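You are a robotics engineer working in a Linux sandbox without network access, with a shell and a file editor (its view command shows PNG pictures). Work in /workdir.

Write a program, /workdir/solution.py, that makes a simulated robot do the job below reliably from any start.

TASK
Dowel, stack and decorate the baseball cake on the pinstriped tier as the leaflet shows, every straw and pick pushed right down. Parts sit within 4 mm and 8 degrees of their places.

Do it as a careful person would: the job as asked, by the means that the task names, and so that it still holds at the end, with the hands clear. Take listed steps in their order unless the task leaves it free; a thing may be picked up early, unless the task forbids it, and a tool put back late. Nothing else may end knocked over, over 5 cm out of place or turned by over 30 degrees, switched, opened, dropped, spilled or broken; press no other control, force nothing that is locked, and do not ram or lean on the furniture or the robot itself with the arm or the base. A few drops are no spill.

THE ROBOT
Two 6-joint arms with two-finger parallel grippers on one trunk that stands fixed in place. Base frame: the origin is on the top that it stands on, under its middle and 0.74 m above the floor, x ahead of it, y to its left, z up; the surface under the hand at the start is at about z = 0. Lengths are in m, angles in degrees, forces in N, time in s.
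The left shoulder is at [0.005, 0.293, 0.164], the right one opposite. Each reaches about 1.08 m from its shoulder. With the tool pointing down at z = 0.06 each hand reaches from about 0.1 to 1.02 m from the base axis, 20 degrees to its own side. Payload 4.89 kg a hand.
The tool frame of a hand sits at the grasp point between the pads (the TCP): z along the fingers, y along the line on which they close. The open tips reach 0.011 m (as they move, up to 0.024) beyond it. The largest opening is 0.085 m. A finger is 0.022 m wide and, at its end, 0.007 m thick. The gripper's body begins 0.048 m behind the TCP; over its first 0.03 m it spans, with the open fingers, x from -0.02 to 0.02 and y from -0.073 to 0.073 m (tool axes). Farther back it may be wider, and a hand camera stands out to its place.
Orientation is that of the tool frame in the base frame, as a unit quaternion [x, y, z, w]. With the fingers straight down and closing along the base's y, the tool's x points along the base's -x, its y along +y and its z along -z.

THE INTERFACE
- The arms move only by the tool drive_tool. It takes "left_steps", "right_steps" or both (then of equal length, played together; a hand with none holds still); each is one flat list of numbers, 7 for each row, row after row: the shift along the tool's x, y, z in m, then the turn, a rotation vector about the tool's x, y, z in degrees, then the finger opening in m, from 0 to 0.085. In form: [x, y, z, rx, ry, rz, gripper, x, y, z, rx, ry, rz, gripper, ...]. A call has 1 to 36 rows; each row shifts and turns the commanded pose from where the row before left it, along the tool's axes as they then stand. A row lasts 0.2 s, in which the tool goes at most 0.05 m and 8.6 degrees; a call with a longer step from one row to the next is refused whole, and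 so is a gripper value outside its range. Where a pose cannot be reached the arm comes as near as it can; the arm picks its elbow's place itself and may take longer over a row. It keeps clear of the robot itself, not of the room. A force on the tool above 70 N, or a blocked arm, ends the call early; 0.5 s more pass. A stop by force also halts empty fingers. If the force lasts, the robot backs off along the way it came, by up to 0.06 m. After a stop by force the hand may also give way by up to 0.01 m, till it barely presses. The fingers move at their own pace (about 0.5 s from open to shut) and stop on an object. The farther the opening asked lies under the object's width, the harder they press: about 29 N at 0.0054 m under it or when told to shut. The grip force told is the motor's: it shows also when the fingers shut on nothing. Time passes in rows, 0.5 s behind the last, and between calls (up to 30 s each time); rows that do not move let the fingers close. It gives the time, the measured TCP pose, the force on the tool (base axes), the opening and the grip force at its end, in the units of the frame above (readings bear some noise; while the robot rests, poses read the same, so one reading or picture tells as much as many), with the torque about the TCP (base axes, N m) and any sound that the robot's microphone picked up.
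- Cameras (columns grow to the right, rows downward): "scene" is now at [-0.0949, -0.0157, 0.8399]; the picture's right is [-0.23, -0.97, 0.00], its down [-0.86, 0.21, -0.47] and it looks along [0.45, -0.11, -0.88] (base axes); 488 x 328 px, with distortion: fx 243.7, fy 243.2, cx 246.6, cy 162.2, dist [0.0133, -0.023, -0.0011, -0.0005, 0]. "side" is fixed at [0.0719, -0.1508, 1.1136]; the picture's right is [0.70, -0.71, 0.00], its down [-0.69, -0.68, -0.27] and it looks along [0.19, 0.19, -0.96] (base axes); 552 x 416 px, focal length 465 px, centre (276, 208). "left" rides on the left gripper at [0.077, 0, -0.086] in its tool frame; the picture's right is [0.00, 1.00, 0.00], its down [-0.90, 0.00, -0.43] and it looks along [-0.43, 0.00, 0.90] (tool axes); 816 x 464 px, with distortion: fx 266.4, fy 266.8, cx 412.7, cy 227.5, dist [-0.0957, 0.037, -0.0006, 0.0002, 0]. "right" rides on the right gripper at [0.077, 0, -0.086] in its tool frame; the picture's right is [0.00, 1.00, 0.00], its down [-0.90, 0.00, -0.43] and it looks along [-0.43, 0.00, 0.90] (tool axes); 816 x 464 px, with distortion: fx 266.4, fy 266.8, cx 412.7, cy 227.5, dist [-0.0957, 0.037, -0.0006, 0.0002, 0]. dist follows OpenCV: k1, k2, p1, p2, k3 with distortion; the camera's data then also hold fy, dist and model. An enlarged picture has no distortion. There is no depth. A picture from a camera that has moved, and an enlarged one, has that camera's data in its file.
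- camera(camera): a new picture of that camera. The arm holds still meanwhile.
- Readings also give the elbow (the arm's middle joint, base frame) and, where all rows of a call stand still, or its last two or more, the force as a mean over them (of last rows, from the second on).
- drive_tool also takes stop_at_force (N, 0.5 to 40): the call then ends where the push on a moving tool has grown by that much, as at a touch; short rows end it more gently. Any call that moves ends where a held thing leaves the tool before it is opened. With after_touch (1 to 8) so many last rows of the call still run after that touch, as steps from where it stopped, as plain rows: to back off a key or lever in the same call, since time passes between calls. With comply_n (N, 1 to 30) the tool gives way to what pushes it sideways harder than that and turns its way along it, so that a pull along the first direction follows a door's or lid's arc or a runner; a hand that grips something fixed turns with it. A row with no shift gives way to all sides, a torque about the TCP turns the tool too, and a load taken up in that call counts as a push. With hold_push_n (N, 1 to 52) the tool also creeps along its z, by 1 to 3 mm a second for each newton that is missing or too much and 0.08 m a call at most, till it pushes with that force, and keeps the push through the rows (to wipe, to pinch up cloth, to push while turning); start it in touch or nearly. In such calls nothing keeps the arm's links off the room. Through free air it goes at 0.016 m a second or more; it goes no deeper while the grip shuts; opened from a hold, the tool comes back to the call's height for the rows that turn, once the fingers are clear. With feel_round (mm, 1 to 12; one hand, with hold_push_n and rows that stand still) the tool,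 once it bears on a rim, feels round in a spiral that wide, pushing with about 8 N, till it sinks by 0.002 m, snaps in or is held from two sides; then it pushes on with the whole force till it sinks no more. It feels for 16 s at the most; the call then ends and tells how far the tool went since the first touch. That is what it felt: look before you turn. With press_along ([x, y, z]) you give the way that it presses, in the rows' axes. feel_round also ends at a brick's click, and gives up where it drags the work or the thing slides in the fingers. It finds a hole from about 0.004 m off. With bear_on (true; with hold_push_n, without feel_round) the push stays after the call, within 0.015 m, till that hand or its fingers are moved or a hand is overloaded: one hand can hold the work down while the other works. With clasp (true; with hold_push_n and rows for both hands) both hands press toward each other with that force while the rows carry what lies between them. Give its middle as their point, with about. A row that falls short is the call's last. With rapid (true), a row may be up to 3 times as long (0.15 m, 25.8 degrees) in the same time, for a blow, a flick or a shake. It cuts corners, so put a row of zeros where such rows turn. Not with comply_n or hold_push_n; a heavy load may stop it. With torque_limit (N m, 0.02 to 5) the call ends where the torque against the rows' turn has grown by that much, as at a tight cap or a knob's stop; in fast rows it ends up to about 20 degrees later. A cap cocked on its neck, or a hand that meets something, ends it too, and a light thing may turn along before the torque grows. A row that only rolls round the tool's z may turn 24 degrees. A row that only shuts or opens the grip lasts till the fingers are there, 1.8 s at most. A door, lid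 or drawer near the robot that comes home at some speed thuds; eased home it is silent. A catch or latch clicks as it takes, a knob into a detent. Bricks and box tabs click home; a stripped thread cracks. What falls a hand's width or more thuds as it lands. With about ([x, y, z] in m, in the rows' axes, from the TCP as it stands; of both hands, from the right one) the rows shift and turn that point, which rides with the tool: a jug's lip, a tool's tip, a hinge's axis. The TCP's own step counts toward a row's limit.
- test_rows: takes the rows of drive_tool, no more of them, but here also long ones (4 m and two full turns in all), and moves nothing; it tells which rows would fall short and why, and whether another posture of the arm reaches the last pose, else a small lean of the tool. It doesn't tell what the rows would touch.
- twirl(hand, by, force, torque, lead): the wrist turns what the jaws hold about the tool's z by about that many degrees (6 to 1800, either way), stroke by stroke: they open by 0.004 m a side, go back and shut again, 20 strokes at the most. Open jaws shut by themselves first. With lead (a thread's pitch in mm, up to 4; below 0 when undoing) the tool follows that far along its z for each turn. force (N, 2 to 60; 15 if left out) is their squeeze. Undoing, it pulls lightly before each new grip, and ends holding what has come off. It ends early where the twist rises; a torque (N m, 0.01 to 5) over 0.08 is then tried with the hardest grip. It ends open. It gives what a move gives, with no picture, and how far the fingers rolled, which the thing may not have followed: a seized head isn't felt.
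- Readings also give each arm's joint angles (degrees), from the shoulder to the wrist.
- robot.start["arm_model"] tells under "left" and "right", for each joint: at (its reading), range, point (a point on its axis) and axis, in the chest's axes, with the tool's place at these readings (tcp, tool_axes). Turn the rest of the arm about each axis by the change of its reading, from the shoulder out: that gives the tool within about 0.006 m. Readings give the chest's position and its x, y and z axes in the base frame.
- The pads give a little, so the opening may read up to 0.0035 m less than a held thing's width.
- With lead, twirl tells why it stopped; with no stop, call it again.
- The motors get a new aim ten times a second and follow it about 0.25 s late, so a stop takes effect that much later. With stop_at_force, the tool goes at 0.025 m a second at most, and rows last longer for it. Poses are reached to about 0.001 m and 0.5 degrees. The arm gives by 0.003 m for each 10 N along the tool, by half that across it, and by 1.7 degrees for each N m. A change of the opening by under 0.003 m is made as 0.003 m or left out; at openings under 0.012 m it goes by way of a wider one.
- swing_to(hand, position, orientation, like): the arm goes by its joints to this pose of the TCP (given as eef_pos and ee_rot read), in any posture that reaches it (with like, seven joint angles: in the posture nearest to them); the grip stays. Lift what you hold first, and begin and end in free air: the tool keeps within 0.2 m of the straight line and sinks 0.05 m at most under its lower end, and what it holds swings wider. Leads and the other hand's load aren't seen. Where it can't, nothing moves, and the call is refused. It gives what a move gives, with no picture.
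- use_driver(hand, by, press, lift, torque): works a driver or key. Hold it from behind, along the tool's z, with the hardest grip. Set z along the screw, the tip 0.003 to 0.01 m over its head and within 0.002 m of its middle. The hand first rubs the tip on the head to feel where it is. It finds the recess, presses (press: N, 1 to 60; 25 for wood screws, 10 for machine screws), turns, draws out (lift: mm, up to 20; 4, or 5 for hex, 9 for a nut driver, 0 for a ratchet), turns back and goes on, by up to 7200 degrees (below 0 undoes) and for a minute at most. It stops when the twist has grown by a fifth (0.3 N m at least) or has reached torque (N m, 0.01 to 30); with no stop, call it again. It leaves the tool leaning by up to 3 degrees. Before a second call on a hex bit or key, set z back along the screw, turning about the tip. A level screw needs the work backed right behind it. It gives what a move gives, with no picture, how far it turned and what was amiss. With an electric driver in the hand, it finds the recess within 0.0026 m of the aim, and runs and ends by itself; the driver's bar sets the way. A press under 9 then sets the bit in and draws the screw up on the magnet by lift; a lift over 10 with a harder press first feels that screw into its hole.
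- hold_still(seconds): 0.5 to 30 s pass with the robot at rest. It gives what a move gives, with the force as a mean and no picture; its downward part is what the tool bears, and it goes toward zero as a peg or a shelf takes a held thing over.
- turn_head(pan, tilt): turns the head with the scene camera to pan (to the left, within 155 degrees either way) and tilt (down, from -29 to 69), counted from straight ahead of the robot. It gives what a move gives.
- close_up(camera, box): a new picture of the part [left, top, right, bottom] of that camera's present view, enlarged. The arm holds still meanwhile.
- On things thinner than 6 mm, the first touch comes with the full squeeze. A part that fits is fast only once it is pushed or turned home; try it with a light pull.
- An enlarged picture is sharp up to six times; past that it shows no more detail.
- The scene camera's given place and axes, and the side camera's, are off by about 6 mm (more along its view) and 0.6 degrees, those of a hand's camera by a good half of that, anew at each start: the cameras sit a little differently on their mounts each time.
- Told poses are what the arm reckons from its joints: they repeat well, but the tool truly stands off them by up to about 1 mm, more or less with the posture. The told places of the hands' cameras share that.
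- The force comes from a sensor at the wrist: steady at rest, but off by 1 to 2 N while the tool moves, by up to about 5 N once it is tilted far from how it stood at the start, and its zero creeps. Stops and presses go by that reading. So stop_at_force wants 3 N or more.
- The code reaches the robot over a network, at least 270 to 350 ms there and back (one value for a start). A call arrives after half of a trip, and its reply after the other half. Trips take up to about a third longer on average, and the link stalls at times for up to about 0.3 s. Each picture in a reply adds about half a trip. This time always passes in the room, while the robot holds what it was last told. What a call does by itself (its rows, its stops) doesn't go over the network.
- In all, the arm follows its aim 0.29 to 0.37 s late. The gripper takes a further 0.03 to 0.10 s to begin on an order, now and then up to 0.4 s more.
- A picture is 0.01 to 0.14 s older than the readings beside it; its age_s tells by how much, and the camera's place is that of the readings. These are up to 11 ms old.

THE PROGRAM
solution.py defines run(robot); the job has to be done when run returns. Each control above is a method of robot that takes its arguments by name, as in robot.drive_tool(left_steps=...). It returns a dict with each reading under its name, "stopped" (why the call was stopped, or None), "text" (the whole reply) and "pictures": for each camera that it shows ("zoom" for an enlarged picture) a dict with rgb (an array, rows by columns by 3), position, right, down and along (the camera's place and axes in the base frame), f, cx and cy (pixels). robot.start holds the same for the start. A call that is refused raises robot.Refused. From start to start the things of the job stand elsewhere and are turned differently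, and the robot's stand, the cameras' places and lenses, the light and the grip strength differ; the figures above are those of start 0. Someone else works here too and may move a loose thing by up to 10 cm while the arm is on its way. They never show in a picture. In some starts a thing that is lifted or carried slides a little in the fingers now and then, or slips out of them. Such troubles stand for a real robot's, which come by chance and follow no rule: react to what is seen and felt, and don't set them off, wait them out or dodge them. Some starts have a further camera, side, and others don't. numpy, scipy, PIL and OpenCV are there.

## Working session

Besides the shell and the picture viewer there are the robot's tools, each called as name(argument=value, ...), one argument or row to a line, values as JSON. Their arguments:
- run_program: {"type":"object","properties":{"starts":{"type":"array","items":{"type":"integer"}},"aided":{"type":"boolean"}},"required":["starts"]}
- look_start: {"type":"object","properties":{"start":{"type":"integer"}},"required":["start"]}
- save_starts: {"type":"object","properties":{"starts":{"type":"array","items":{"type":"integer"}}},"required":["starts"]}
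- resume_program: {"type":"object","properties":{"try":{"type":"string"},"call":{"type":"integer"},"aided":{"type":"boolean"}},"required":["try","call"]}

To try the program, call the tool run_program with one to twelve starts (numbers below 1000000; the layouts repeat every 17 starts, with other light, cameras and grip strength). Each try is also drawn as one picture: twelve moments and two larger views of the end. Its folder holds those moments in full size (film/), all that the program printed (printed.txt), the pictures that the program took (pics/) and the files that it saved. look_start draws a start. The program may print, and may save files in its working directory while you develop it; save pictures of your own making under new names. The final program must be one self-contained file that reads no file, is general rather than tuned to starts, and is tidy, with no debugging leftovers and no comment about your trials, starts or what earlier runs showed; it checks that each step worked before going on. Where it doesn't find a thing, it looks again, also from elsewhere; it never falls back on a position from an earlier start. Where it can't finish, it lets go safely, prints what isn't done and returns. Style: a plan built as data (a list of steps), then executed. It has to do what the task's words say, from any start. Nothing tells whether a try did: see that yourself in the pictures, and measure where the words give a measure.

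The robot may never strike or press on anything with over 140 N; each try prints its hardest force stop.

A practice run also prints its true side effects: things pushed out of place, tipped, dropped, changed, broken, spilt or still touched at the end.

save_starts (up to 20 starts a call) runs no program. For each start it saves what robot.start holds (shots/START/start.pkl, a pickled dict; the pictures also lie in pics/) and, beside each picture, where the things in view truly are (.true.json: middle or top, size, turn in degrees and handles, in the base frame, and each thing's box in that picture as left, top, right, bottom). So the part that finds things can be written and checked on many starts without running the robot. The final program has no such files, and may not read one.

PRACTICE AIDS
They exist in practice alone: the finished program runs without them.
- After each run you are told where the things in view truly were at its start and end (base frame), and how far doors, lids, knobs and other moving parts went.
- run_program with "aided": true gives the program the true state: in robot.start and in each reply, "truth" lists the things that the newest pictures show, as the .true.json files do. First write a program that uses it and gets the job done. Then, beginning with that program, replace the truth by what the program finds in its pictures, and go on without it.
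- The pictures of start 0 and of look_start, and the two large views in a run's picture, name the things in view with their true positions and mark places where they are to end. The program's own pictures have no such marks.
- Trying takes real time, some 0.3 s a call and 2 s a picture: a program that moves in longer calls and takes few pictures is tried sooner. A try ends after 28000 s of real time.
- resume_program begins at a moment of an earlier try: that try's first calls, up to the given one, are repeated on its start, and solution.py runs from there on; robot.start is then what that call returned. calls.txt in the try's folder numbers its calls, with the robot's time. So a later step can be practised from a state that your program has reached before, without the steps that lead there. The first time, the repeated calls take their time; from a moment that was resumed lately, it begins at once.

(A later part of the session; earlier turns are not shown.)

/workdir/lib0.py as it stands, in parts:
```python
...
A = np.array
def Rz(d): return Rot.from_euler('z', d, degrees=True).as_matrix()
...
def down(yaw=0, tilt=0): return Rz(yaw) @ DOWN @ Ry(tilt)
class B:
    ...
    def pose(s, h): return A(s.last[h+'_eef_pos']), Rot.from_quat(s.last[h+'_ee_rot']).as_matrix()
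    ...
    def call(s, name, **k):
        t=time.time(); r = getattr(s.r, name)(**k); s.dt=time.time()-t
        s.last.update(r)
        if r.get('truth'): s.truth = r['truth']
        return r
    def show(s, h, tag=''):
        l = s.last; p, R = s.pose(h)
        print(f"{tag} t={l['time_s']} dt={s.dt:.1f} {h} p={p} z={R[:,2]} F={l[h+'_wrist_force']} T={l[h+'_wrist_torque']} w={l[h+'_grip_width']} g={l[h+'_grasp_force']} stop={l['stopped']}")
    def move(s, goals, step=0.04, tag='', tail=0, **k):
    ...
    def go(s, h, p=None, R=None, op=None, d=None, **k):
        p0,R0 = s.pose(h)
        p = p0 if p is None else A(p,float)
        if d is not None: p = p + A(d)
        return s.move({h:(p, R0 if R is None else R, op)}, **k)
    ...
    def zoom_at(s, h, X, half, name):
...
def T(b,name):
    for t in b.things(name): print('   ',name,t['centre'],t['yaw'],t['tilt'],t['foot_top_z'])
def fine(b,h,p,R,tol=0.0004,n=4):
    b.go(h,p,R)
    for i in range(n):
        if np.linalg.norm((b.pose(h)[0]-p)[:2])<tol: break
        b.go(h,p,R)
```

run_program(
  starts=[0],
  aided=true,
)

```text
start 0: the program ran to its end; ended at 32 s after 16 calls; force stops 0; side effects: none; picture: runs/008_start0/film.png
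truly, at the start (base frame, m): pinstriped tier middle [0.359, -0.081, 0.054], turned -88.0 degrees; grass tier middle [0.398, 0.171, 0.031], turned -90.0 degrees; baseball tier middle [0.427, -0.385, 0.039], turned -58.0 degrees; long dowel straw middle [0.157, 0.104, 0.067], turned 93.0 degrees; long dowel straw middle [0.197, 0.199, 0.067], turned 93.0 degrees; long dowel straw middle [0.2, 0.153, 0.067], turned 93.0 degrees; long dowel straw middle [0.203, 0.107, 0.067], turned 93.0 degrees; short dowel straw middle [0.148, 0.242, 0.049], turned 93.0 degrees; short dowel straw middle [0.151, 0.196, 0.049], turned 93.0 degrees; short dowel straw middle [0.154, 0.15, 0.049], turned 93.0 degrees; centre rod middle [0.194, 0.245, 0.099], turned 93.0 degrees; bat candle middle [0.159, -0.284, 0.063], turned 118.0 degrees; bat candle middle [0.181, -0.325, 0.063], turned 118.0 degrees; bat candle middle [0.202, -0.365, 0.063], turned 118.0 degrees; bat candle middle [0.224, -0.406, 0.063], turned 118.0 degrees; bat candle middle [0.221, -0.303, 0.063], turned 118.0 degrees
truly, at the end (base frame, m): pinstriped tier middle [0.359, -0.081, 0.054], turned -88.0 degrees; grass tier middle [0.398, 0.171, 0.031], turned -90.0 degrees; baseball tier middle [0.426, -0.385, 0.039], turned -56.0 degrees; long dowel straw middle [0.157, 0.104, 0.067], turned 93.0 degrees; long dowel straw middle [0.197, 0.199, 0.067], turned 93.0 degrees; long dowel straw middle [0.2, 0.153, 0.067], turned 93.0 degrees; long dowel straw middle [0.203, 0.107, 0.067], turned 93.0 degrees; short dowel straw middle [0.148, 0.242, 0.049], turned 93.0 degrees; short dowel straw middle [0.151, 0.196, 0.049], turned 93.0 degrees; short dowel straw middle [0.154, 0.15, 0.049], turned 93.0 degrees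; centre rod middle [0.194, 0.245, 0.099], turned 93.0 degrees; bat candle middle [0.162, -0.284, 0.063], turned 118.0 degrees; bat candle middle [0.181, -0.325, 0.063], turned 118.0 degrees; bat candle middle [0.203, -0.365, 0.063], turned 118.0 degrees; bat candle middle [0.224, -0.406, 0.063], turned 118.0 degrees; bat candle middle [0.222, -0.303, 0.063], turned 118.0 degrees
0.12  ] z=[-0.002  0.002 -1.   ] F=[0.3, 0.0, 0.1] T=[0.0, 0.05, -0.01] w=0.0852 g=0.0 stop=None
 t=3.5 dt=2.9 right p=[ 0.4269 -0.3853  0.0854] z=[-0.002  0.    -1.   ] F=[0.2, -0.9, 0.6] T=[0.14, 0.02, 0.02] w=0.0852 g=0.1 stop=None
 t=7.5 dt=7.3 right p=[ 0.4275 -0.3851  0.0591] z=[ 0.  0. -1.] F=[-0.2, 0.1, 0.3] T=[-0.01, -0.04, 0.01] w=0.0852 g=0.0 stop=stopped in row 16 (right hand): the force on the tool changed by as much as was asked; the commanded pose now lies on the row's line, as far along as the tool got
time_s: 7.5
left_eef_pos: [0.5584, 0.0574, 0.3612]
left_ee_rot: [-0.001, 1.0, 0.0, 0.0]
left_wrist_force: [-0.1, 0.2, -0.4]
left_wrist_torque: [-0.03, -0.01, 0.0]
left_grip_width: 0.0852
left_grasp_force: 0.0
left_joint angles: [23.5, 15.1, 0.0, 70.7, 85.8, 90.0, 23.6]
left_elbow: [0.1589, 0.3691, 0
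    baseball tier [0.427, -0.385, 0.039] -57.0 0 [0.0, 0.078]
 t=9.1 dt=2.6 right p=[ 0.4271 -0.3849  0.06  ] z=[ 0.  0. -1.] F=[-0.1, -0.3, 0.2] T=[0.04, -0.03, 0.01] w=0.0852 g=0.0 stop=None
 t=10.8 dt=3.9 right p=[ 0.4273 -0.3852  0.0607] z=[ 0.002 -0.002 -1.   ] F=[-0.5, -0.4, 4.0] T=[0.0, -0.03, 0.05] w=0.0819 g=3.9 stop=None
    baseball tier [0.427, -0.385, 0.039] -57.0 0 [0.0, 0.078]
 t=12.5 dt=4.0 right p=[ 0.4274 -0.3849  0.0729] z=[ 0.002 -0.002 -1.   ] F=[-0.1, 0.0, 0.6] T=[0.01, 0.0, -0.02] w=0.0804 g=0.0 stop=stopped in row 4 (right hand): the held thing left the tool; the commanded pose is now the measured one
 t=14.3 dt=3.9 right p=[ 0.4274 -0.3849  0.0729] z=[ 0.    -0.002 -1.   ] F=[0.3, 0.2, 0.5] T=[-0.02, 0.04, -0.01] w=0.0804 g=0.0 stop=None
    baseball tier [0.427, -0.385, 0.039] -57.0 0 [0.0, 0.078]
 t=25.5 dt=17.8 right p=[ 0.4274 -0.3849  0.0729] z=[ 0.    -0.002 -1.   ] F=[0.0, 0.3, 0.2] T=[-0.03, 0.0, -0.02] w=0.0804 g=0.0 stop=None
    baseball tier [0.427, -0.385, 0.039] -57.0 0 [0.0, 0.078]
 t=28.0 dt=3.5 right p=[ 0.4273 -0.3849  0.0641] z=[ 0.    -0.002 -1.   ] F=[0.0, -0.5, 0.6] T=[0.09, 0.04, 0.01] w=0.0807 g=1.0 stop=stopped in row 6 (right hand): the force on the tool changed by as much as was asked; the commanded pose now lies on the row's line, as far along as the tool got
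 t=29.7 dt=2.9 right p=[ 0.4273 -0.3849  0.0642] z=[ 0.    -0.002 -1.   ] F=[0.2, -0.8, 0.5] T=[0.12, 0.05, -0.01] w=0.0852 g=0.0 stop=None
 t=31.0 dt=2.6 right p=[ 0.4265 -0.3846  0.145 ] z=[ 0.004 -0.002 -1.   ] F=[-0.2, -0.2, 0.1] T=[0.03, -0.01, 0.0] w=0.0852 g=0.1 stop=None
    baseball tier [0.426, -0.385, 0.039] -56.0 0 [0.0, 0.078]
```

```bash
cd /workdir; cat > e4.py <<'E'
def run(robot):
    b = B(robot); h='right'
    c = A([0.427,-0.385,0.032])
    b.go('left',[0.36,0.0,0.12+0.08],Rz(60)@down(0,60))
    b.go(h,[0.427,-0.385,0.12],down(0))
    print(b.last['right_joint angles'])
    b.zoom_at('left',[0.14,-0.3,0.11],70,'shoulder')
    for op in (0.078,0.07):
        fine(b,h,A([0.427,-0.385,0.07]),down(0))
        r=b.go(h,d=[0,0,-0.02],step=0.002,stop_at_force=3)
        b.go(h,op=op,tail=3)
        b.zoom_at(h,c,150,'grip'); T(b,'baseball tier')
        b.go(h,d=[0,0,0.02],step=0.004)
        b.call('hold_still',seconds=1); b.show(h)
        b.zoom_at(h,c,150,'lift'); T(b,'baseball tier')
        b.call('hold_still',seconds=5); b.show(h)
        b.zoom_at(h,c,150,'lift2'); T(b,'baseball tier')
        r=b.go(h,d=[0,0,-0.025],step=0.002,stop_at_force=3)
        b.go(h,op=0.085,tail=3)
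        b.go(h,d=[0,0,0.03])
    b.go(h,d=[0,0,0.05])
    b.zoom_at(h,c,100,'after'); T(b,'baseball tier')
E
cat lib0.py e4.py > solution.py
```

```text
(no output)
```

run_program(
  starts=[0],
  aided=true,
)

```text
start 0: the program ran to its end; ended at 58 s after 33 calls; force stops 0; side effects: tier ball broken; picture: runs/009_start0/film.png
truly, at the start (base frame, m): pinstriped tier middle [0.359, -0.081, 0.054], turned -88.0 degrees; grass tier middle [0.398, 0.171, 0.031], turned -90.0 degrees; baseball tier middle [0.427, -0.385, 0.039], turned -58.0 degrees; long dowel straw middle [0.157, 0.104, 0.067], turned 93.0 degrees; long dowel straw middle [0.197, 0.199, 0.067], turned 93.0 degrees; long dowel straw middle [0.2, 0.153, 0.067], turned 93.0 degrees; long dowel straw middle [0.203, 0.107, 0.067], turned 93.0 degrees; short dowel straw middle [0.148, 0.242, 0.049], turned 93.0 degrees; short dowel straw middle [0.151, 0.196, 0.049], turned 93.0 degrees; short dowel straw middle [0.154, 0.15, 0.049], turned 93.0 degrees; centre rod middle [0.194, 0.245, 0.099], turned 93.0 degrees; bat candle middle [0.159, -0.284, 0.063], turned 118.0 degrees; bat candle middle [0.181, -0.325, 0.063], turned 118.0 degrees; bat candle middle [0.202, -0.365, 0.063], turned 118.0 degrees; bat candle middle [0.224, -0.406, 0.063], turned 118.0 degrees; bat candle middle [0.221, -0.303, 0.063], turned 118.0 degrees
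truly, at the end (base frame, m): pinstriped tier middle [0.359, -0.081, 0.054], turned -88.0 degrees; grass tier middle [0.398, 0.171, 0.031], turned -90.0 degrees; baseball tier middle [0.424, -0.381, 0.039], turned -56.0 degrees; long dowel straw middle [0.157, 0.104, 0.067], turned 93.0 degrees; long dowel straw middle [0.197, 0.199, 0.067], turned 93.0 degrees; long dowel straw middle [0.2, 0.153, 0.067], turned 93.0 degrees; long dowel straw middle [0.203, 0.107, 0.067], turned 93.0 degrees; short dowel straw middle [0.148, 0.242, 0.049], turned 93.0 degrees; short dowel straw middle [0.151, 0.196, 0.049], turned 93.0 degrees; short dowel straw middle [0.154, 0.15, 0.049], turned 93.0 degrees; centre rod middle [0.194, 0.245, 0.099], turned 93.0 degrees; bat candle middle [0.162, -0.284, 0.063], turned 118.0 degrees; bat candle middle [0.181, -0.325, 0.063], turned 118.0 degrees; bat candle middle [0.203, -0.365, 0.063], turned 118.0 degrees; bat candle middle [0.224, -0.406, 0.063], turned 118.0 degrees; bat candle middle [0.222, -0.303, 0.063], turned 118.0 degrees
004 -0.    -1.   ] F=[-0.5, -0.8, -1.8] T=[0.13, -0.08, 0.01] w=0.0801 g=9.8 stop=stopped in row 12 (right hand): the force on the tool changed by as much as was asked; the commanded pose now lies on the row's line, as far along as the tool got
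 t=32.6 dt=3.8 right p=[ 0.4271 -0.3845  0.06  ] z=[ 0.004 -0.    -1.   ] F=[-0.5, -0.9, 0.6] T=[0.14, -0.07, 0.0] w=0.0852 g=0.0 stop=None
 t=33.7 dt=2.6 right p=[ 0.4268 -0.3846  0.0905] z=[ 0.004 -0.    -1.   ] F=[-0.1, 0.0, -0.3] T=[0.01, -0.01, -0.02] w=0.0852 g=0.0 stop=None
 t=34.8 dt=2.2 right p=[ 0.4272 -0.3851  0.0695] z=[ 0.004  0.    -1.   ] F=[0.0, -0.4, 0.1] T=[0.08, -0.03, 0.02] w=0.0852 g=0.1 stop=None
 t=37.3 dt=5.4 right p=[ 0.428  -0.3852  0.0581] z=[ 0.004  0.    -1.   ] F=[-0.5, -1.6, 1.1] T=[0.12, -0.08, 0.01] w=0.0852 g=0.0 stop=stopped in row 9 (right hand): the force on the tool changed by as much as was asked; the commanded pose now lies on the row's line, as far along as the tool got
 t=39.8 dt=6.2 right p=[ 0.4277 -0.3852  0.0604] z=[-0.002 -0.002 -1.   ] F=[1.7, 0.3, 5.6] T=[0.02, -0.09, 0.04] w=0.0744 g=17.0 stop=None
    baseball tier [0.425, -0.381, 0.039] -56.0 0 [0.0, 0.078]
 t=42.1 dt=3.5 right p=[ 0.4272 -0.3849  0.0785] z=[-0.002 -0.002 -1.   ] F=[0.4, -0.6, -3.2] T=[0.09, 0.05, -0.01] w=0.0744 g=16.8 stop=None
 t=43.9 dt=3.3 right p=[ 0.4271 -0.3849  0.0783] z=[-0.002 -0.002 -1.   ] F=[0.3, -0.5, -3.6] T=[0.06, 0.05, 0.0] w=0.0744 g=16.9 stop=None
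    baseball tier [0.424, -0.381, 0.057] -56.0 0 [0.018, 0.096]
 t=50.1 dt=12.0 right p=[ 0.4271 -0.3849  0.0783] z=[-0.002 -0.002 -1.   ] F=[0.4, -0.7, -3.3] T=[0.1, 0.05, 0.0] w=0.0744 g=16.5 stop=None
    baseball tier [0.424, -0.381, 0.057] -56.0 0 [0.018, 0.096]
 t=53.6 dt=6.1 right p=[ 0.4273 -0.3851  0.0606] z=[-0.002 -0.002 -1.   ] F=[-0.3, 0.1, -2.0] T=[-0.03, -0.04, 0.02] w=0.0744 g=17.0 stop=stopped in row 11 (right hand): the force on the tool changed by as much as was asked; the commanded pose now lies on the row's line, as far along as the tool got
 t=55.5 dt=3.0 right p=[ 0.4273 -0.3851  0.0606] z=[-0.002 -0.002 -1.   ] F=[-0.6, -0.2, 0.6] T=[0.02, -0.08, 0.01] w=0.0849 g=0.0 stop=None
 t=56.6 dt=2.5 right p=[ 0.4272 -0.385   0.0908] z=[ 0.    -0.002 -1.   ] F=[0.0, -0.8, 0.4] T=[0.12, 0.0, -0.01] w=0.0849 g=0.1 stop=None
 t=57.9 dt=2.5 right p=[ 0.4271 -0.3849  0.1407] z=[ 0.    -0.002 -1.   ] F=[-0.1, -0.7, 0.3] T=[0.11, -0.02, 0.0] w=0.0849 g=0.1 stop=None
    baseball tier [0.424, -0.381, 0.039] -56.0 0 [0.0, 0.078]
```

```bash
cd /workdir; head -24 runs/009_start0/printed.txt | cut -c1-190;  python3 -c "
import cv2,numpy as np
L=lambda n:cv2.imread(f'runs/009_start0/{n}.png')
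cv2.imwrite('v/a.png',np.vstack([np.hstack([L('shoulder'),L('grip')]),np.hstack([L('lift2'),L('after')])]))
"
```

```text
 t=3.0 dt=2.1 left p=[0.3601 0.0002 0.1996] z=[-0.4328 -0.7509 -0.4988] F=[-0.6, 0.4, -1.2] T=[-0.26, -0.08, 0.17] w=0.0852 g=0.0 stop=None
 t=5.5 dt=2.7 right p=[ 0.4265 -0.3848  0.12  ] z=[-0.002  0.002 -1.   ] F=[0.0, -0.9, 0.3] T=[0.13, 0.01, 0.02] w=0.0852 g=0.1 stop=None
[-15.9, -11.1, 0.0, 135.0, 123.7, 89.9, -16.0]
 t=7.3 dt=3.4 right p=[ 0.4277 -0.3854  0.0702] z=[ 0.  0. -1.] F=[-0.3, -0.5, 0.7] T=[0.07, -0.04, 0.02] w=0.0852 g=0.1 stop=None
 t=8.3 dt=2.6 right p=[ 0.4266 -0.3849  0.0702] z=[ 0.  0. -1.] F=[0.2, -0.4, 0.9] T=[0.06, 0.03, 0.02] w=0.0852 g=0.0 stop=None
 t=9.4 dt=2.3 right p=[ 0.4276 -0.3854  0.0705] z=[ 0.  0. -1.] F=[0.1, -0.3, 0.4] T=[0.06, 0.02, 0.02] w=0.0852 g=0.2 stop=None
 t=10.5 dt=2.1 right p=[ 0.4265 -0.3849  0.0692] z=[ 0.  0. -1.] F=[-0.1, -0.7, 0.8] T=[0.11, -0.02, 0.01] w=0.0852 g=0.0 stop=None
 t=11.6 dt=2.1 right p=[ 0.4267 -0.385   0.0702] z=[ 0.  0. -1.] F=[-0.1, -0.9, 0.1] T=[0.13, -0.02, 0.0] w=0.0852 g=0.1 stop=None
 t=14.1 dt=5.5 right p=[ 0.4278 -0.3851  0.059 ] z=[ 0.  0. -1.] F=[0.5, -0.5, 0.7] T=[0.07, 0.06, 0.02] w=0.0852 g=0.0 stop=stopped in row 9 (right hand): the force on the tool changed by a
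 t=16.6 dt=5.8 right p=[ 0.4276 -0.3851  0.06  ] z=[ 0.004 -0.    -1.   ] F=[-0.1, -1.0, 4.6] T=[0.3, 0.16, 0.05] w=0.0804 g=10.7 stop=None
    baseball tier [0.427, -0.385, 0.039] -58.0 0 [0.0, 0.078]
 t=19.1 dt=6.1 right p=[ 0.4272 -0.385   0.0793] z=[ 0.004 -0.    -1.   ] F=[-0.1, -0.3, -3.3] T=[0.06, -0.01, -0.01] w=0.0801 g=10.4 stop=None
 t=20.9 dt=4.0 right p=[ 0.4272 -0.385   0.0791] z=[ 0.004 -0.    -1.   ] F=[-0.3, -0.2, -3.3] T=[0.03, -0.04, -0.02] w=0.0801 g=9.5 stop=None
    baseball tier [0.426, -0.385, 0.058] -58.0 0 [0.019, 0.097]
 t=27.1 dt=13.0 right p=[ 0.4272 -0.385   0.0791] z=[ 0.004 -0.    -1.   ] F=[-0.2, -0.2, -3.4] T=[0.01, -0.03, -0.02] w=0.0801 g=9.8 stop=None
    baseball tier [0.426, -0.385, 0.058] -58.0 0 [0.019, 0.097]
 t=30.8 dt=7.9 right p=[ 0.4271 -0.3846  0.06  ] z=[ 0.004 -0.    -1.   ] F=[-0.5, -0.8, -1.8] T=[0.13, -0.08, 0.01] w=0.0801 g=9.8 stop=stopped in row 12 (right hand): the force on the tool
 t=32.6 dt=3.8 right p=[ 0.4271 -0.3845  0.06  ] z=[ 0.004 -0.    -1.   ] F=[-0.5, -0.9, 0.6] T=[0.14, -0.07, 0.0] w=0.0852 g=0.0 stop=None
 t=33.7 dt=2.6 right p=[ 0.4268 -0.3846  0.0905] z=[ 0.004 -0.    -1.   ] F=[-0.1, 0.0, -0.3] T=[0.01, -0.01, -0.02] w=0.0852 g=0.0 stop=None
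 t=34.8 dt=2.2 right p=[ 0.4272 -0.3851  0.0695] z=[ 0.004  0.    -1.   ] F=[0.0, -0.4, 0.1] T=[0.08, -0.03, 0.02] w=0.0852 g=0.1 stop=None
 t=37.3 dt=5.4 right p=[ 0.428  -0.3852  0.0581] z=[ 0.004  0.    -1.   ] F=[-0.5, -1.6, 1.1] T=[0.12, -0.08, 0.01] w=0.0852 g=0.0 stop=stopped in row 9 (right hand): the force on the tool c
 t=39.8 dt=6.2 right p=[ 0.4277 -0.3852  0.0604] z=[-0.002 -0.002 -1.   ] F=[1.7, 0.3, 5.6] T=[0.02, -0.09, 0.04] w=0.0744 g=17.0 stop=None
    baseball tier [0.425, -0.381, 0.039] -56.0 0 [0.0, 0.078]
 t=42.1 dt=3.5 right p=[ 0.4272 -0.3849  0.0785] z=[-0.002 -0.002 -1.   ] F=[0.4, -0.6, -3.2] T=[0.09, 0.05, -0.01] w=0.0744 g=16.8 stop=None
```

View /workdir/v/a.png

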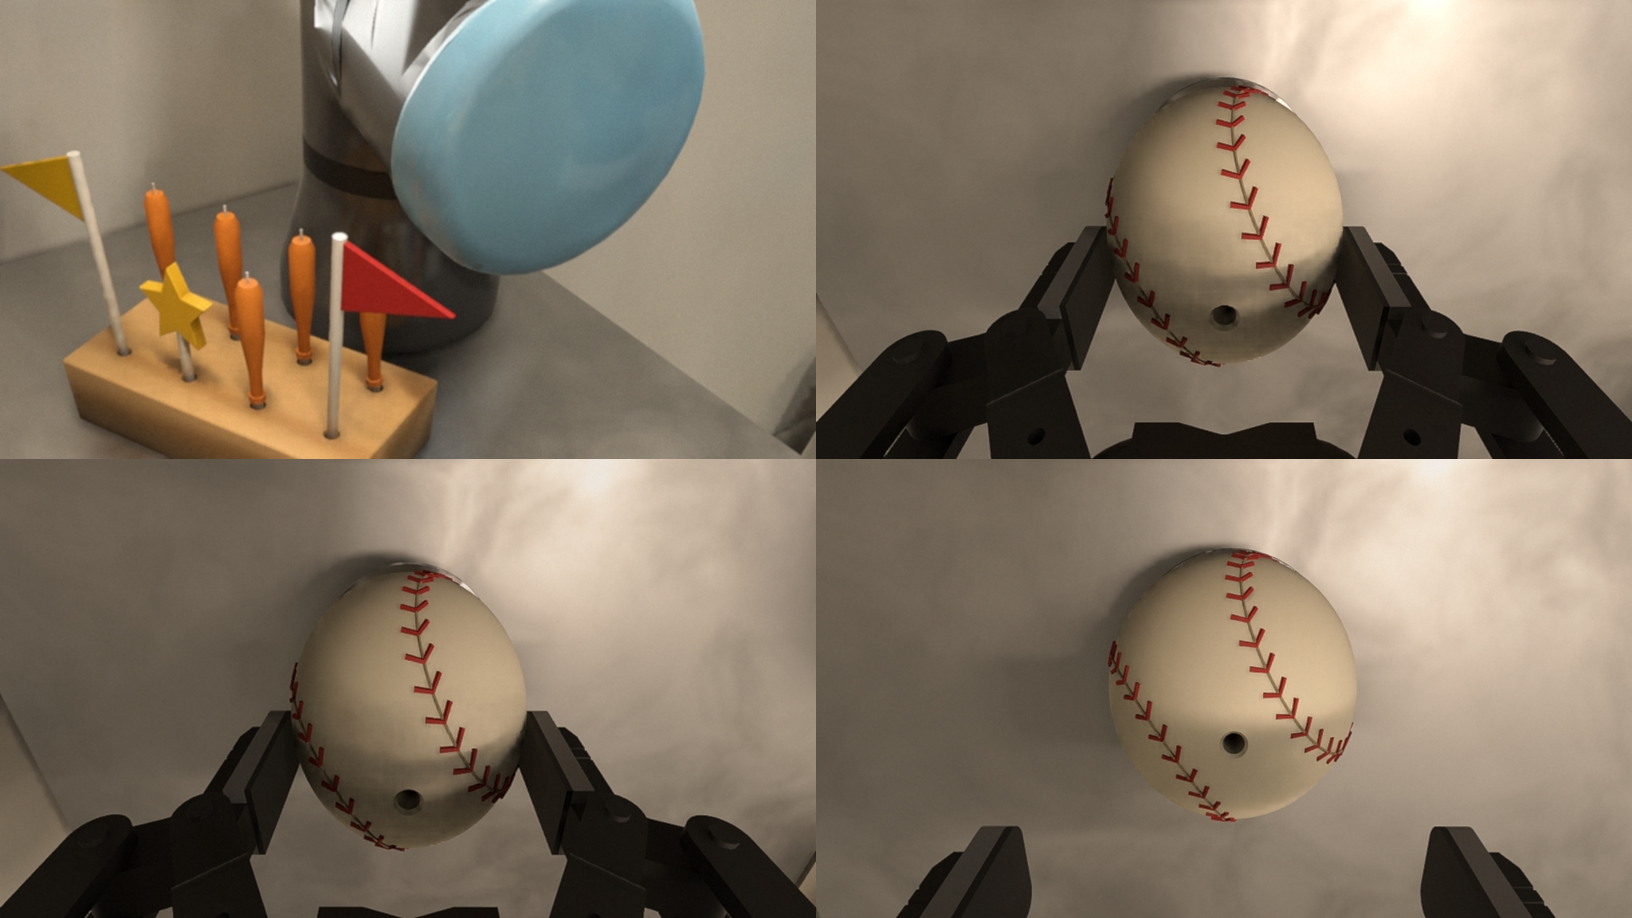

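```bash
cd /workdir; sed -n 8,22p runs/009_start0/calls.txt | tr '\n' ';'; cat > solution.py <<'E'
def run(robot):
    robot.hold_still(seconds=0.5)
E
```

```text
8 11.6 s drive_tool;9 14.1 s drive_tool;10 16.6 s drive_tool;11 16.9 s close_up;12 19.1 s drive_tool;13 20.9 s hold_still;14 21.1 s close_up;15 27.1 s hold_still;16 27.4 s close_up;17 30.8 s drive_tool;18 32.6 s drive_tool;19 33.7 s drive_tool;20 34.8 s drive_tool;21 37.3 s drive_tool;22 39.8 s drive_tool;
```

resume_program(
  try="009_start0",
  call=19,
)

```text
start 0: the program ran to its end; ended at 35 s after 1 calls; force stops 0; side effects: none; picture: runs/010_start0/film.png
truly, at the start (base frame, m): pinstriped tier middle [0.359, -0.081, 0.054], turned -88.0 degrees; grass tier middle [0.398, 0.171, 0.031], turned -90.0 degrees; baseball tier middle [0.427, -0.385, 0.039], turned -58.0 degrees; long dowel straw middle [0.157, 0.104, 0.067], turned 93.0 degrees; long dowel straw middle [0.197, 0.199, 0.067], turned 93.0 degrees; long dowel straw middle [0.2, 0.153, 0.067], turned 93.0 degrees; long dowel straw middle [0.203, 0.107, 0.067], turned 93.0 degrees; short dowel straw middle [0.148, 0.242, 0.049], turned 93.0 degrees; short dowel straw middle [0.151, 0.196, 0.049], turned 93.0 degrees; short dowel straw middle [0.154, 0.15, 0.049], turned 93.0 degrees; centre rod middle [0.194, 0.245, 0.099], turned 93.0 degrees; bat candle middle [0.159, -0.284, 0.063], turned 118.0 degrees; bat candle middle [0.181, -0.325, 0.063], turned 118.0 degrees; bat candle middle [0.202, -0.365, 0.063], turned 118.0 degrees; bat candle middle [0.224, -0.406, 0.063], turned 118.0 degrees; bat candle middle [0.221, -0.303, 0.063], turned 118.0 degrees
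truly, at the end (base frame, m): pinstriped tier middle [0.359, -0.081, 0.054], turned -88.0 degrees; grass tier middle [0.398, 0.171, 0.031], turned -90.0 degrees; baseball tier middle [0.426, -0.385, 0.039], turned -57.0 degrees; long dowel straw middle [0.157, 0.104, 0.067], turned 93.0 degrees; long dowel straw middle [0.197, 0.199, 0.067], turned 93.0 degrees; long dowel straw middle [0.2, 0.153, 0.067], turned 93.0 degrees; long dowel straw middle [0.203, 0.107, 0.067], turned 93.0 degrees; short dowel straw middle [0.148, 0.242, 0.049], turned 93.0 degrees; short dowel straw middle [0.151, 0.196, 0.049], turned 93.0 degrees; short dowel straw middle [0.154, 0.15, 0.049], turned 93.0 degrees; centre rod middle [0.194, 0.245, 0.099], turned 93.0 degrees; bat candle middle [0.162, -0.284, 0.063], turned 118.0 degrees; bat candle middle [0.181, -0.325, 0.063], turned 118.0 degrees; bat candle middle [0.203, -0.365, 0.063], turned 118.0 degrees; bat candle middle [0.224, -0.406, 0.063], turned 118.0 degrees; bat candle middle [0.222, -0.303, 0.063], turned 118.0 degrees
```

```bash
cd /workdir; cat > lay.py <<'E'
import json,pickle,numpy as np,glob
def Rz(d):
    a=np.radians(d); return np.array([[np.cos(a),-np.sin(a)],[np.sin(a),np.cos(a)]])
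# pick rack frame: u toward red pennant end (yaw dir), v = u turned -90 (toward back)
PICKS={'c0':(0.069,-0.023),'c1':(0.023,-0.023),'c2':(-0.023,-0.023),'c3':(-0.069,-0.023),'c4':(0.023,0.023)}
def things(s):
    th={}
    for f in glob.glob(f'shots/{s}/pics/*.true.json'):
        for t in json.load(open(f))['things']: th[(t['name'],tuple(t['centre']))]=t
    return list(th.values())
if __name__=='__main__':
  for s in range(17):
    th=things(s); c=[t for t in th if t['name']=='bat candle']; y=c[0]['yaw']
    P=np.array([t['centre'][:2] for t in c])
    if s==4: print([( (Rz(-y)@(np.array(t['centre'][:2])-P[0])).round(3),t['name']) for t in th if t['name'] in('pennant','star topper')])
    if s==0: print((P-P.mean(0))@Rz(y))
    ball=[t for t in th if t['name']=='baseball tier'][0]['centre']; cake=[t for t in th if t['name']=='pinstriped tier'][0]['centre']
    rR=np.linalg.norm(P-[0.06,-0.42],axis=1); rL=np.linalg.norm(P-[0.06,0.42],axis=1)
    d=np.array(ball[:2])-[0.06,-0.42]; q1=np.degrees(np.arctan2(d[1],d[0])-np.arcsin(0.134/np.linalg.norm(d)))
    q0=pickle.load(open(f'shots/{s}/start.pkl','rb'))['right_joint angles'][0]
    lim=None
    for q in range(int(q0),-120,-1):
        L=(P-[0.06,-0.42])@Rz(q)
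        if ((L[:,0]<0.068)&(L[:,1]<0.215)).any(): lim=q;break
    print(s,'rack',P.mean(0).round(3),y,'rR',rR.round(2),'rL',rL.round(2),'ball q1 %.0f'%q,'%.0f'%q1,'start',q0,'ballL %.2f'%np.linalg.norm(np.array(ball[:2])-[0.06,0.42]))
E
python3 lay.py
```

```text
[[ 0.06447075  0.00921098]
 [ 0.01794153  0.00903447]
 [-0.02723528  0.00927143]
 [-0.07376451  0.00909492]
 [ 0.01858751 -0.03661181]]
0 rack [ 0.197 -0.337] 118.0 rR [0.17 0.15 0.15 0.16 0.2 ] rL [0.71 0.75 0.8  0.84 0.74] ball q1 -13 -16 start -1.0 ballL 0.88
1 rack [ 0.243 -0.274] 61.0 rR [0.29 0.25 0.2  0.16 0.27] rL [0.67 0.7  0.73 0.77 0.73] ball q1 -33 6 start 13.0 ballL 0.83
2 rack [ 0.236 -0.4  ] 106.0 rR [0.17 0.17 0.18 0.19 0.21] rL [0.77 0.82 0.87 0.91 0.82] ball q1 -39 -14 start -23.8 ballL 0.89
3 rack [ 0.199 -0.305] 102.0 rR [0.21 0.18 0.16 0.15 0.22] rL [0.67 0.72 0.77 0.81 0.72] ball q1 -15 6 start 8.8 ballL 0.74
[(array([ 0.074, -0.001]), 'pennant'), (array([-0.12 ,  0.001]), 'pennant'), (array([-0.046,  0.001]), 'star topper')]
4 rack [ 0.231 -0.702] 86.0 rR [0.33] rL [1.13] ball q1 -119 -58 start -30.8 ballL 1.13
5 rack [ 0.189 -0.362] 115.0 rR [0.15 0.13 0.14 0.15 0.18] rL [0.73 0.78 0.82 0.87 0.77] ball q1 -12 -2 start -1.3 ballL 0.80
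6 rack [ 0.195 -0.326] 113.0 rR [0.18 0.16 0.15 0.16 0.2 ] rL [0.7  0.74 0.79 0.83 0.73] ball q1 -12 4 start 1.0 ballL 0.80
7 rack [ 0.346 -0.55 ] 95.0 rR [0.28 0.3  0.32 0.35 0.34] rL [0.95 0.99 1.04 1.08 1.  ] ball q1 -119 -33 start -31.1 ballL 1.08
8 rack [ 0.189 -0.688] 98.0 rR [0.23 0.28 0.32 0.37 0.29] rL [1.05 1.1  1.14 1.19 1.1 ] ball q1 -119 -51 start -35.1 ballL 1.16
9 rack [ 0.291 -0.418] 84.0 rR [0.24 0.22 0.22 0.23 0.27] rL [0.81 0.85 0.89 0.93 0.87] ball q1 -79 -5 start -25.7 ballL 0.91
10 rack [ 0.245 -0.452] 68.0 rR [0.2  0.18 0.17 0.18 0.23] rL [0.83 0.87 0.91 0.95 0.9 ] ball q1 -62 -14 start -30.4 ballL 0.90
11 rack [ 0.257 -0.41 ] 108.0 rR [0.18 0.18 0.2  0.22 0.23] rL [0.79 0.84 0.88 0.93 0.83] ball q1 -46 -4 start -9.1 ballL 0.84
12 rack [ 0.126 -0.674] 93.0 rR [0.2  0.24 0.29 0.33 0.25] rL [1.03 1.08 1.12 1.17 1.08] ball q1 -119 -60 start -5.6 ballL 1.25
13 rack [ 0.268 -0.355] 104.0 rR [0.22 0.21 0.21 0.22 0.26] rL [0.74 0.78 0.83 0.88 0.79] ball q1 -38 -3 start -10.5 ballL 0.89
14 rack [ 0.22  -0.427] 80.0 rR [0.17 0.15 0.15 0.16 0.2 ] rL [0.8  0.84 0.89 0.93 0.86] ball q1 -48 -18 start -12.4 ballL 0.98
15 rack [ 0.241 -0.42 ] 62.0 rR [0.21 0.18 0.16 0.15 0.22] rL [0.81 0.84 0.87 0.91 0.87] ball q1 -55 -6 start -26.0 ballL 0.88
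16 rack [ 0.251 -0.33 ] 116.0 rR [0.21 0.2  0.2  0.22 0.25] rL [0.71 0.76 0.8  0.85 0.75] ball q1 -29 5 start 7.5 ballL 0.84
```

View /workdir/runs/003_start6/pics/000_side.png

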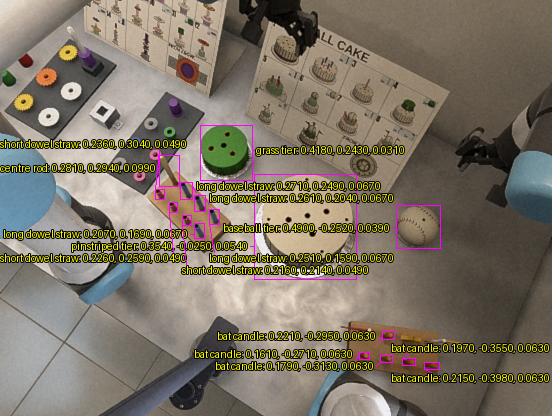

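```bash
cd /workdir; cat >> lib0.py <<'E'
def carry(b, mid, d, turn=0, n=5, tag='', **k):
    for h in ('left','right'):
        p,R=b.pose(h); rows=[]
        for i in range(n):
            rows+=list(R.T@A(d,float)/n)+list(R.T@A([0,0,turn/n]))+[b.open[h]]
            R=Rz(turn/n)@R
        k[h+'_steps']=[float(v) for v in rows]
    p,R=b.pose('right')
    r=b.call('drive_tool',about=[float(v) for v in R.T@(A(mid)-p)],**k)
    b.show('left',tag); b.show('right',tag)
    print('   gap',np.linalg.norm(b.pose('left')[0]-b.pose('right')[0]).round(4), [l for l in r['text'].split('\n') if not l.startswith(('left_','right_','chest','head','time','left joints','right joints'))])
    return r
E
cat > e5.py <<'E'
def run(robot):
    b = B(robot)
    c = A([0.398,0.171,0.04]); tau=38; w=0.07
    s = np.sqrt(0.058**2-(w/2)**2)+0.017
    RL,RR=down(90,tau),down(-90,tau)
    y=A([0,1.,0])
    b.go('left',c+y*(s+0.02)+[0,0,0.25],RL,op=w)
    b.go('right',c-y*(s+0.02)+[0,0,0.25],RR,op=w)
    b.move({'left':(c+y*(s+0.01),RL,w),'right':(c-y*(s+0.01),RR,w)},step=0.025)
    print(b.last['left_joint angles'],b.last['right_joint angles'])
    b.call('hold_still',seconds=0.5); b.show('left'); b.show('right')
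    b.call('close_up',camera='side',box=[190,70,370,220])
    b.move({'left':(c+y*(s+0.002),RL,w),'right':(c-y*(s+0.002),RR,w)},step=0.004)
    carry(b,c,[0,0,0],n=10,clasp=True,hold_push_n=6,tag='clasp')
    carry(b,c,[0,0,0],n=5,clasp=True,hold_push_n=6,tag='clasp')
    b.zoom_at('left',c,150,'cl'); T(b,'grass tier')
    carry(b,c,[0,0,0.02],n=8,clasp=True,hold_push_n=6,tag='lift'); c=c+[0,0,0.02]
    b.call('hold_still',seconds=2); b.show('left'); b.show('right')
    b.zoom_at('right',c,150,'cr'); T(b,'grass tier')
    carry(b,c,[0,0,0],turn=20,n=8,clasp=True,hold_push_n=6,tag='turn')
    b.zoom_at('right',c,150,'cr2'); T(b,'grass tier')
    carry(b,c,[0,0,-0.02],n=10,clasp=True,hold_push_n=6,tag='down')
    b.zoom_at('right',c,150,'cr3'); T(b,'grass tier')
    u=Rz(20)@y
    b.move({'left':(b.pose('left')[0]+u*0.015,b.pose('left')[1],w),'right':(b.pose('right')[0]-u*0.015,b.pose('right')[1],w)},step=0.005)
    print('.'*1500)
E
cat lib0.py e5.py > solution.py
```

```text
(no output)
```

run_program(
  starts=[0],
  aided=true,
)

```text
start 0: the program ran to its end; ended at 34 s after 17 calls; force stops 2, the hardest at 70 N; side effects: tier low broken; picture: runs/011_start0/film.png
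truly, at the start (base frame, m): pinstriped tier middle [0.359, -0.081, 0.054], turned -88.0 degrees; grass tier middle [0.398, 0.171, 0.031], turned -90.0 degrees; baseball tier middle [0.427, -0.385, 0.039], turned -58.0 degrees; long dowel straw middle [0.157, 0.104, 0.067], turned 93.0 degrees; long dowel straw middle [0.197, 0.199, 0.067], turned 93.0 degrees; long dowel straw middle [0.2, 0.153, 0.067], turned 93.0 degrees; long dowel straw middle [0.203, 0.107, 0.067], turned 93.0 degrees; short dowel straw middle [0.148, 0.242, 0.049], turned 93.0 degrees; short dowel straw middle [0.151, 0.196, 0.049], turned 93.0 degrees; short dowel straw middle [0.154, 0.15, 0.049], turned 93.0 degrees; centre rod middle [0.194, 0.245, 0.099], turned 93.0 degrees; bat candle middle [0.159, -0.284, 0.063], turned 118.0 degrees; bat candle middle [0.181, -0.325, 0.063], turned 118.0 degrees; bat candle middle [0.202, -0.365, 0.063], turned 118.0 degrees; bat candle middle [0.224, -0.406, 0.063], turned 118.0 degrees; bat candle middle [0.221, -0.303, 0.063], turned 118.0 degrees
truly, at the end (base frame, m): pinstriped tier middle [0.36, -0.076, 0.048], turned -89.0 degrees; grass tier middle [0.399, 0.169, 0.031], turned -71.0 degrees; baseball tier middle [0.427, -0.385, 0.039], turned -58.0 degrees; long dowel straw middle [0.157, 0.104, 0.067], turned 93.0 degrees; long dowel straw middle [0.197, 0.199, 0.067], turned 93.0 degrees; long dowel straw middle [0.2, 0.153, 0.067], turned 93.0 degrees; long dowel straw middle [0.203, 0.107, 0.067], turned 93.0 degrees; short dowel straw middle [0.148, 0.242, 0.049], turned 93.0 degrees; short dowel straw middle [0.151, 0.196, 0.049], turned 93.0 degrees; short dowel straw middle [0.154, 0.15, 0.049], turned 93.0 degrees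; centre rod middle [0.194, 0.245, 0.099], turned 93.0 degrees; bat candle middle [0.159, -0.284, 0.063], turned 118.0 degrees; bat candle middle [0.181, -0.325, 0.063], turned 118.0 degrees; bat candle middle [0.202, -0.365, 0.063], turned 118.0 degrees; bat candle middle [0.224, -0.406, 0.063], turned 118.0 degrees; bat candle middle [0.221, -0.303, 0.063], turned 118.0 degrees
.3, 3.9, -4.1] T=[-0.12, -0.11, -0.02] w=0.0708 g=2.1 stop=None
turn t=27.3 dt=3.1 right p=[0.4191 0.1123 0.0729] z=[-0.1975  0.5512 -0.8107] F=[3.0, -5.8, -0.7] T=[0.08, 0.06, 0.05] w=0.0708 g=2.2 stop=None
   gap 0.1222 ['stops so far: 2, the hardest at 70 N']
    grass tier [0.398, 0.169, 0.045] -71.0 0 [0.014, 0.076]
down t=31.3 dt=4.5 left p=[0.3781 0.2275 0.0506] z=[ 0.2099 -0.5783 -0.7883] F=[-3.5, 7.1, 3.6] T=[-0.1, -0.1, 0.0] w=0.0687 g=5.3 stop=None
down t=31.3 dt=4.5 right p=[0.4204 0.1118 0.0548] z=[-0.1978  0.5534 -0.8091] F=[2.2, -9.0, 4.5] T=[0.16, 0.03, 0.11] w=0.0696 g=3.4 stop=None
   gap 0.1233 ['stops so far: 2, the hardest at 70 N']
    grass tier [0.399, 0.169, 0.031] -71.0 0 [0.0, 0.062]
 t=33.4 dt=2.4 left p=[0.3727 0.2385 0.0488] z=[ 0.2076 -0.5799 -0.7878] F=[-0.5, -0.1, -1.2] T=[-0.1, -0.18, 0.03] w=0.0708 g=0.1 stop=None
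 t=33.4 dt=2.4 right p=[0.4242 0.0991 0.0541] z=[-0.1965  0.5552 -0.8081] F=[1.6, -1.8, 0.9] T=[0.12, 0.08, 0.1] w=0.0711 g=0.0 stop=None
............................................................................................................................................................................................................................................................................................................................................................................................................................................................................................................................................................................................................................................................................................................................................................................................................................................................................................................................................................................................................................................................................................................................................................................................................................................................................................................................................................................................................................................................................................................................................................
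```

```bash
cd /workdir; d=$(ls -d runs/* | tail -1); echo $d; grep -v '^\.\.\.' $d/printed.txt | cut -c1-330; ls $d/pics | grep zoom.png
```

```text
runs/011_start0
 t=3.2 dt=2.2 left p=[0.3984 0.2542 0.2898] z=[ 0.0049 -0.6188 -0.7855] F=[-0.6, 0.0, -1.3] T=[-0.15, -0.14, 0.06] w=0.0705 g=0.0 stop=None
 t=6.8 dt=2.8 right p=[0.3983 0.0879 0.29  ] z=[-0.0009  0.6177 -0.7864] F=[1.7, -1.3, 0.2] T=[0.13, 0.11, 0.18] w=0.0699 g=0.0 stop=None
 t=9.9 dt=3.4 left p=[0.3975 0.2452 0.0722] z=[ 0.     -0.6177 -0.7864] F=[-0.4, -0.1, -1.4] T=[-0.15, -0.12, 0.04] w=0.0705 g=0.1 stop=stopped in row 11 (right hand): the force on the tool passed its limit at 70 N (the readings are from after the stop); the commanded pose is now the measured one
 t=9.9 dt=3.4 right p=[0.399  0.0958 0.0735] z=[ 0.0027  0.6149 -0.7886] F=[1.0, -1.9, 2.8] T=[-0.1, 0.11, 0.14] w=0.0699 g=0.0 stop=stopped in row 11 (right hand): the force on the tool passed its limit at 70 N (the readings are from after the stop); the commanded pose is now the measured one
[-19.1, -5.2, 0.0, 145.1, 125.6, 54.3, 66.3] [31.8, 23.8, 0.0, 122.6, 168.8, 58.6, 128.1]
 t=11.1 dt=1.8 left p=[0.3976 0.2451 0.0726] z=[-0.0013 -0.6188 -0.7856] F=[-0.4, 0.0, -1.5] T=[-0.18, -0.11, 0.05] w=0.0705 g=0.1 stop=None
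 t=11.1 dt=1.8 right p=[0.3987 0.0959 0.0739] z=[ 0.0022  0.6174 -0.7867] F=[1.4, -1.8, 2.1] T=[-0.02, 0.12, 0.17] w=0.0699 g=0.0 stop=None
 t=14.0 dt=4.0 left p=[0.3977 0.2385 0.049 ] z=[-0.0018 -0.6184 -0.7858] F=[0.1, -0.1, -2.0] T=[-0.2, -0.06, 0.0] w=0.0705 g=0.1 stop=stopped in row 9 (right hand): the force on the tool passed its limit at 70 N (the readings are from after the stop); the commanded pose is now the measured one
 t=14.0 dt=4.0 right p=[0.3977 0.1009 0.0551] z=[ 0.0062  0.5768 -0.8168] F=[-0.2, -2.2, 2.6] T=[0.02, -0.02, 0.0] w=0.0699 g=0.0 stop=stopped in row 9 (right hand): the force on the tool passed its limit at 70 N (the readings are from after the stop); the commanded pose is now the measured one
clasp t=16.9 dt=4.1 left p=[0.3975 0.2328 0.0488] z=[-0.0009 -0.6184 -0.7858] F=[0.2, 2.1, -1.3] T=[-0.17, -0.11, 0.1] w=0.0705 g=0.6 stop=None
clasp t=16.9 dt=4.1 right p=[0.3974 0.1065 0.0562] z=[ 0.0036  0.5791 -0.8153] F=[-0.2, -2.7, 5.3] T=[-0.3, 0.13, 0.11] w=0.0705 g=0.6 stop=None
   gap 0.1265 ['stops so far: 2, the hardest at 70 N']
clasp t=18.7 dt=3.9 left p=[0.3978 0.2317 0.0493] z=[-0.0018 -0.6163 -0.7875] F=[-0.7, 3.0, -1.4] T=[-0.18, -0.11, 0.05] w=0.0708 g=0.9 stop=None
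clasp t=18.7 dt=3.9 right p=[0.3978 0.1072 0.0563] z=[ 0.0067  0.5794 -0.815 ] F=[0.7, -5.1, 5.0] T=[-0.34, 0.19, -0.01] w=0.0705 g=1.1 stop=None
   gap 0.1247 ['stops so far: 2, the hardest at 70 N']
    grass tier [0.398, 0.169, 0.031] -91.0 0 [0.0, 0.062]
lift t=21.6 dt=3.7 left p=[0.3978 0.2308 0.0683] z=[-0.0018 -0.6163 -0.7875] F=[0.3, 5.3, -4.1] T=[-0.15, -0.1, 0.02] w=0.0708 g=0.7 stop=None
lift t=21.6 dt=3.7 right p=[0.3976 0.1082 0.073 ] z=[ 0.0053  0.5827 -0.8127] F=[0.5, -6.5, -1.6] T=[0.07, 0.03, 0.1] w=0.0708 g=1.1 stop=None
   gap 0.1227 ['stops so far: 2, the hardest at 70 N']
 t=24.4 dt=3.8 left p=[0.3978 0.2307 0.0682] z=[-0.0018 -0.6163 -0.7875] F=[-0.1, 5.0, -4.2] T=[-0.17, -0.11, 0.03] w=0.0708 g=1.1 stop=None
 t=24.4 dt=3.8 right p=[0.3976 0.1083 0.073 ] z=[ 0.0049  0.5852 -0.8109] F=[0.6, -6.3, -1.8] T=[0.11, 0.0, 0.08] w=0.0705 g=0.9 stop=None
    grass tier [0.398, 0.169, 0.046] -91.0 0 [0.014, 0.077]
turn t=27.3 dt=3.1 left p=[0.3773 0.2271 0.0687] z=[ 0.213  -0.5798 -0.7864] F=[-1.3, 3.9, -4.1] T=[-0.12, -0.11, -0.02] w=0.0708 g=2.1 stop=None
turn t=27.3 dt=3.1 right p=[0.4191 0.1123 0.0729] z=[-0.1975  0.5512 -0.8107] F=[3.0, -5.8, -0.7] T=[0.08, 0.06, 0.05] w=0.0708 g=2.2 stop=None
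   gap 0.1222 ['stops so far: 2, the hardest at 70 N']
    grass tier [0.398, 0.169, 0.045] -71.0 0 [0.014, 0.076]
down t=31.3 dt=4.5 left p=[0.3781 0.2275 0.0506] z=[ 0.2099 -0.5783 -0.7883] F=[-3.5, 7.1, 3.6] T=[-0.1, -0.1, 0.0] w=0.0687 g=5.3 stop=None
down t=31.3 dt=4.5 right p=[0.4204 0.1118 0.0548] z=[-0.1978  0.5534 -0.8091] F=[2.2, -9.0, 4.5] T=[0.16, 0.03, 0.11] w=0.0696 g=3.4 stop=None
   gap 0.1233 ['stops so far: 2, the hardest at 70 N']
    grass tier [0.399, 0.169, 0.031] -71.0 0 [0.0, 0.062]
 t=33.4 dt=2.4 left p=[0.3727 0.2385 0.0488] z=[ 0.2076 -0.5799 -0.7878] F=[-0.5, -0.1, -1.2] T=[-0.1, -0.18, 0.03] w=0.0708 g=0.1 stop=None
 t=33.4 dt=2.4 right p=[0.4242 0.0991 0.0541] z=[-0.1965  0.5552 -0.8081] F=[1.6, -1.8, 0.9] T=[0.12, 0.08, 0.1] w=0.0711 g=0.0 stop=None
006_zoom.png
011_zoom.png
016_zoom.png
018_zoom.png
021_zoom.png
```

```bash
cd /workdir; cat >> lib0.py <<'E'
def snap(b,cam,name,box=None):
    r = b.call('camera',camera=cam) if box is None else b.call('close_up',camera=cam,box=box)
    pic=r['pictures'][cam if box is None else 'zoom']
    pickle.dump(dict(pic=pic,last={k:v for k,v in b.last.items() if k!='pictures'},truth=b.truth), open(name+'.pkl','wb'))
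    cv2.imwrite(name+'.png', pic['rgb'][:,:,::-1]); return pic
E
cat > e6.py <<'E'
def run(robot):
    b = B(robot)
    b.go('left',[0.42,0.25,0.42],down(0))
    b.go('right',[0.42,-0.25,0.40],down(-90))
    b.go('left',[0.42,0.15,0.43],down(90,64.4))
    b.go('right',[0.42,-0.25,0.40],down(0),tail=2)
    b.zoom_at('left',[0.42,-0.25,0.5],140,'g_side')
    b.go('right',op=0.025,R=down(90),tail=2)
    b.zoom_at('left',[0.42,-0.25,0.47],90,'g_front25')
    b.go('right',op=0.085,tail=2)
    b.zoom_at('left',[0.42,-0.25,0.47],90,'g_front85')
    b.go('right',[0.42,-0.25,0.40],down(0,25))
    b.go('left',[0.42,0.2,0.43],down(0,25),tail=2)
    snap(b,'right','sr'); snap(b,'left','sl')
    b.go('left',[0.4,0.1,0.36],down(10,64.4),tail=2)
    snap(b,'left','mast')
    print('.'*1500)
E
cat lib0.py e6.py > solution.py
```

```text
(no output)
```

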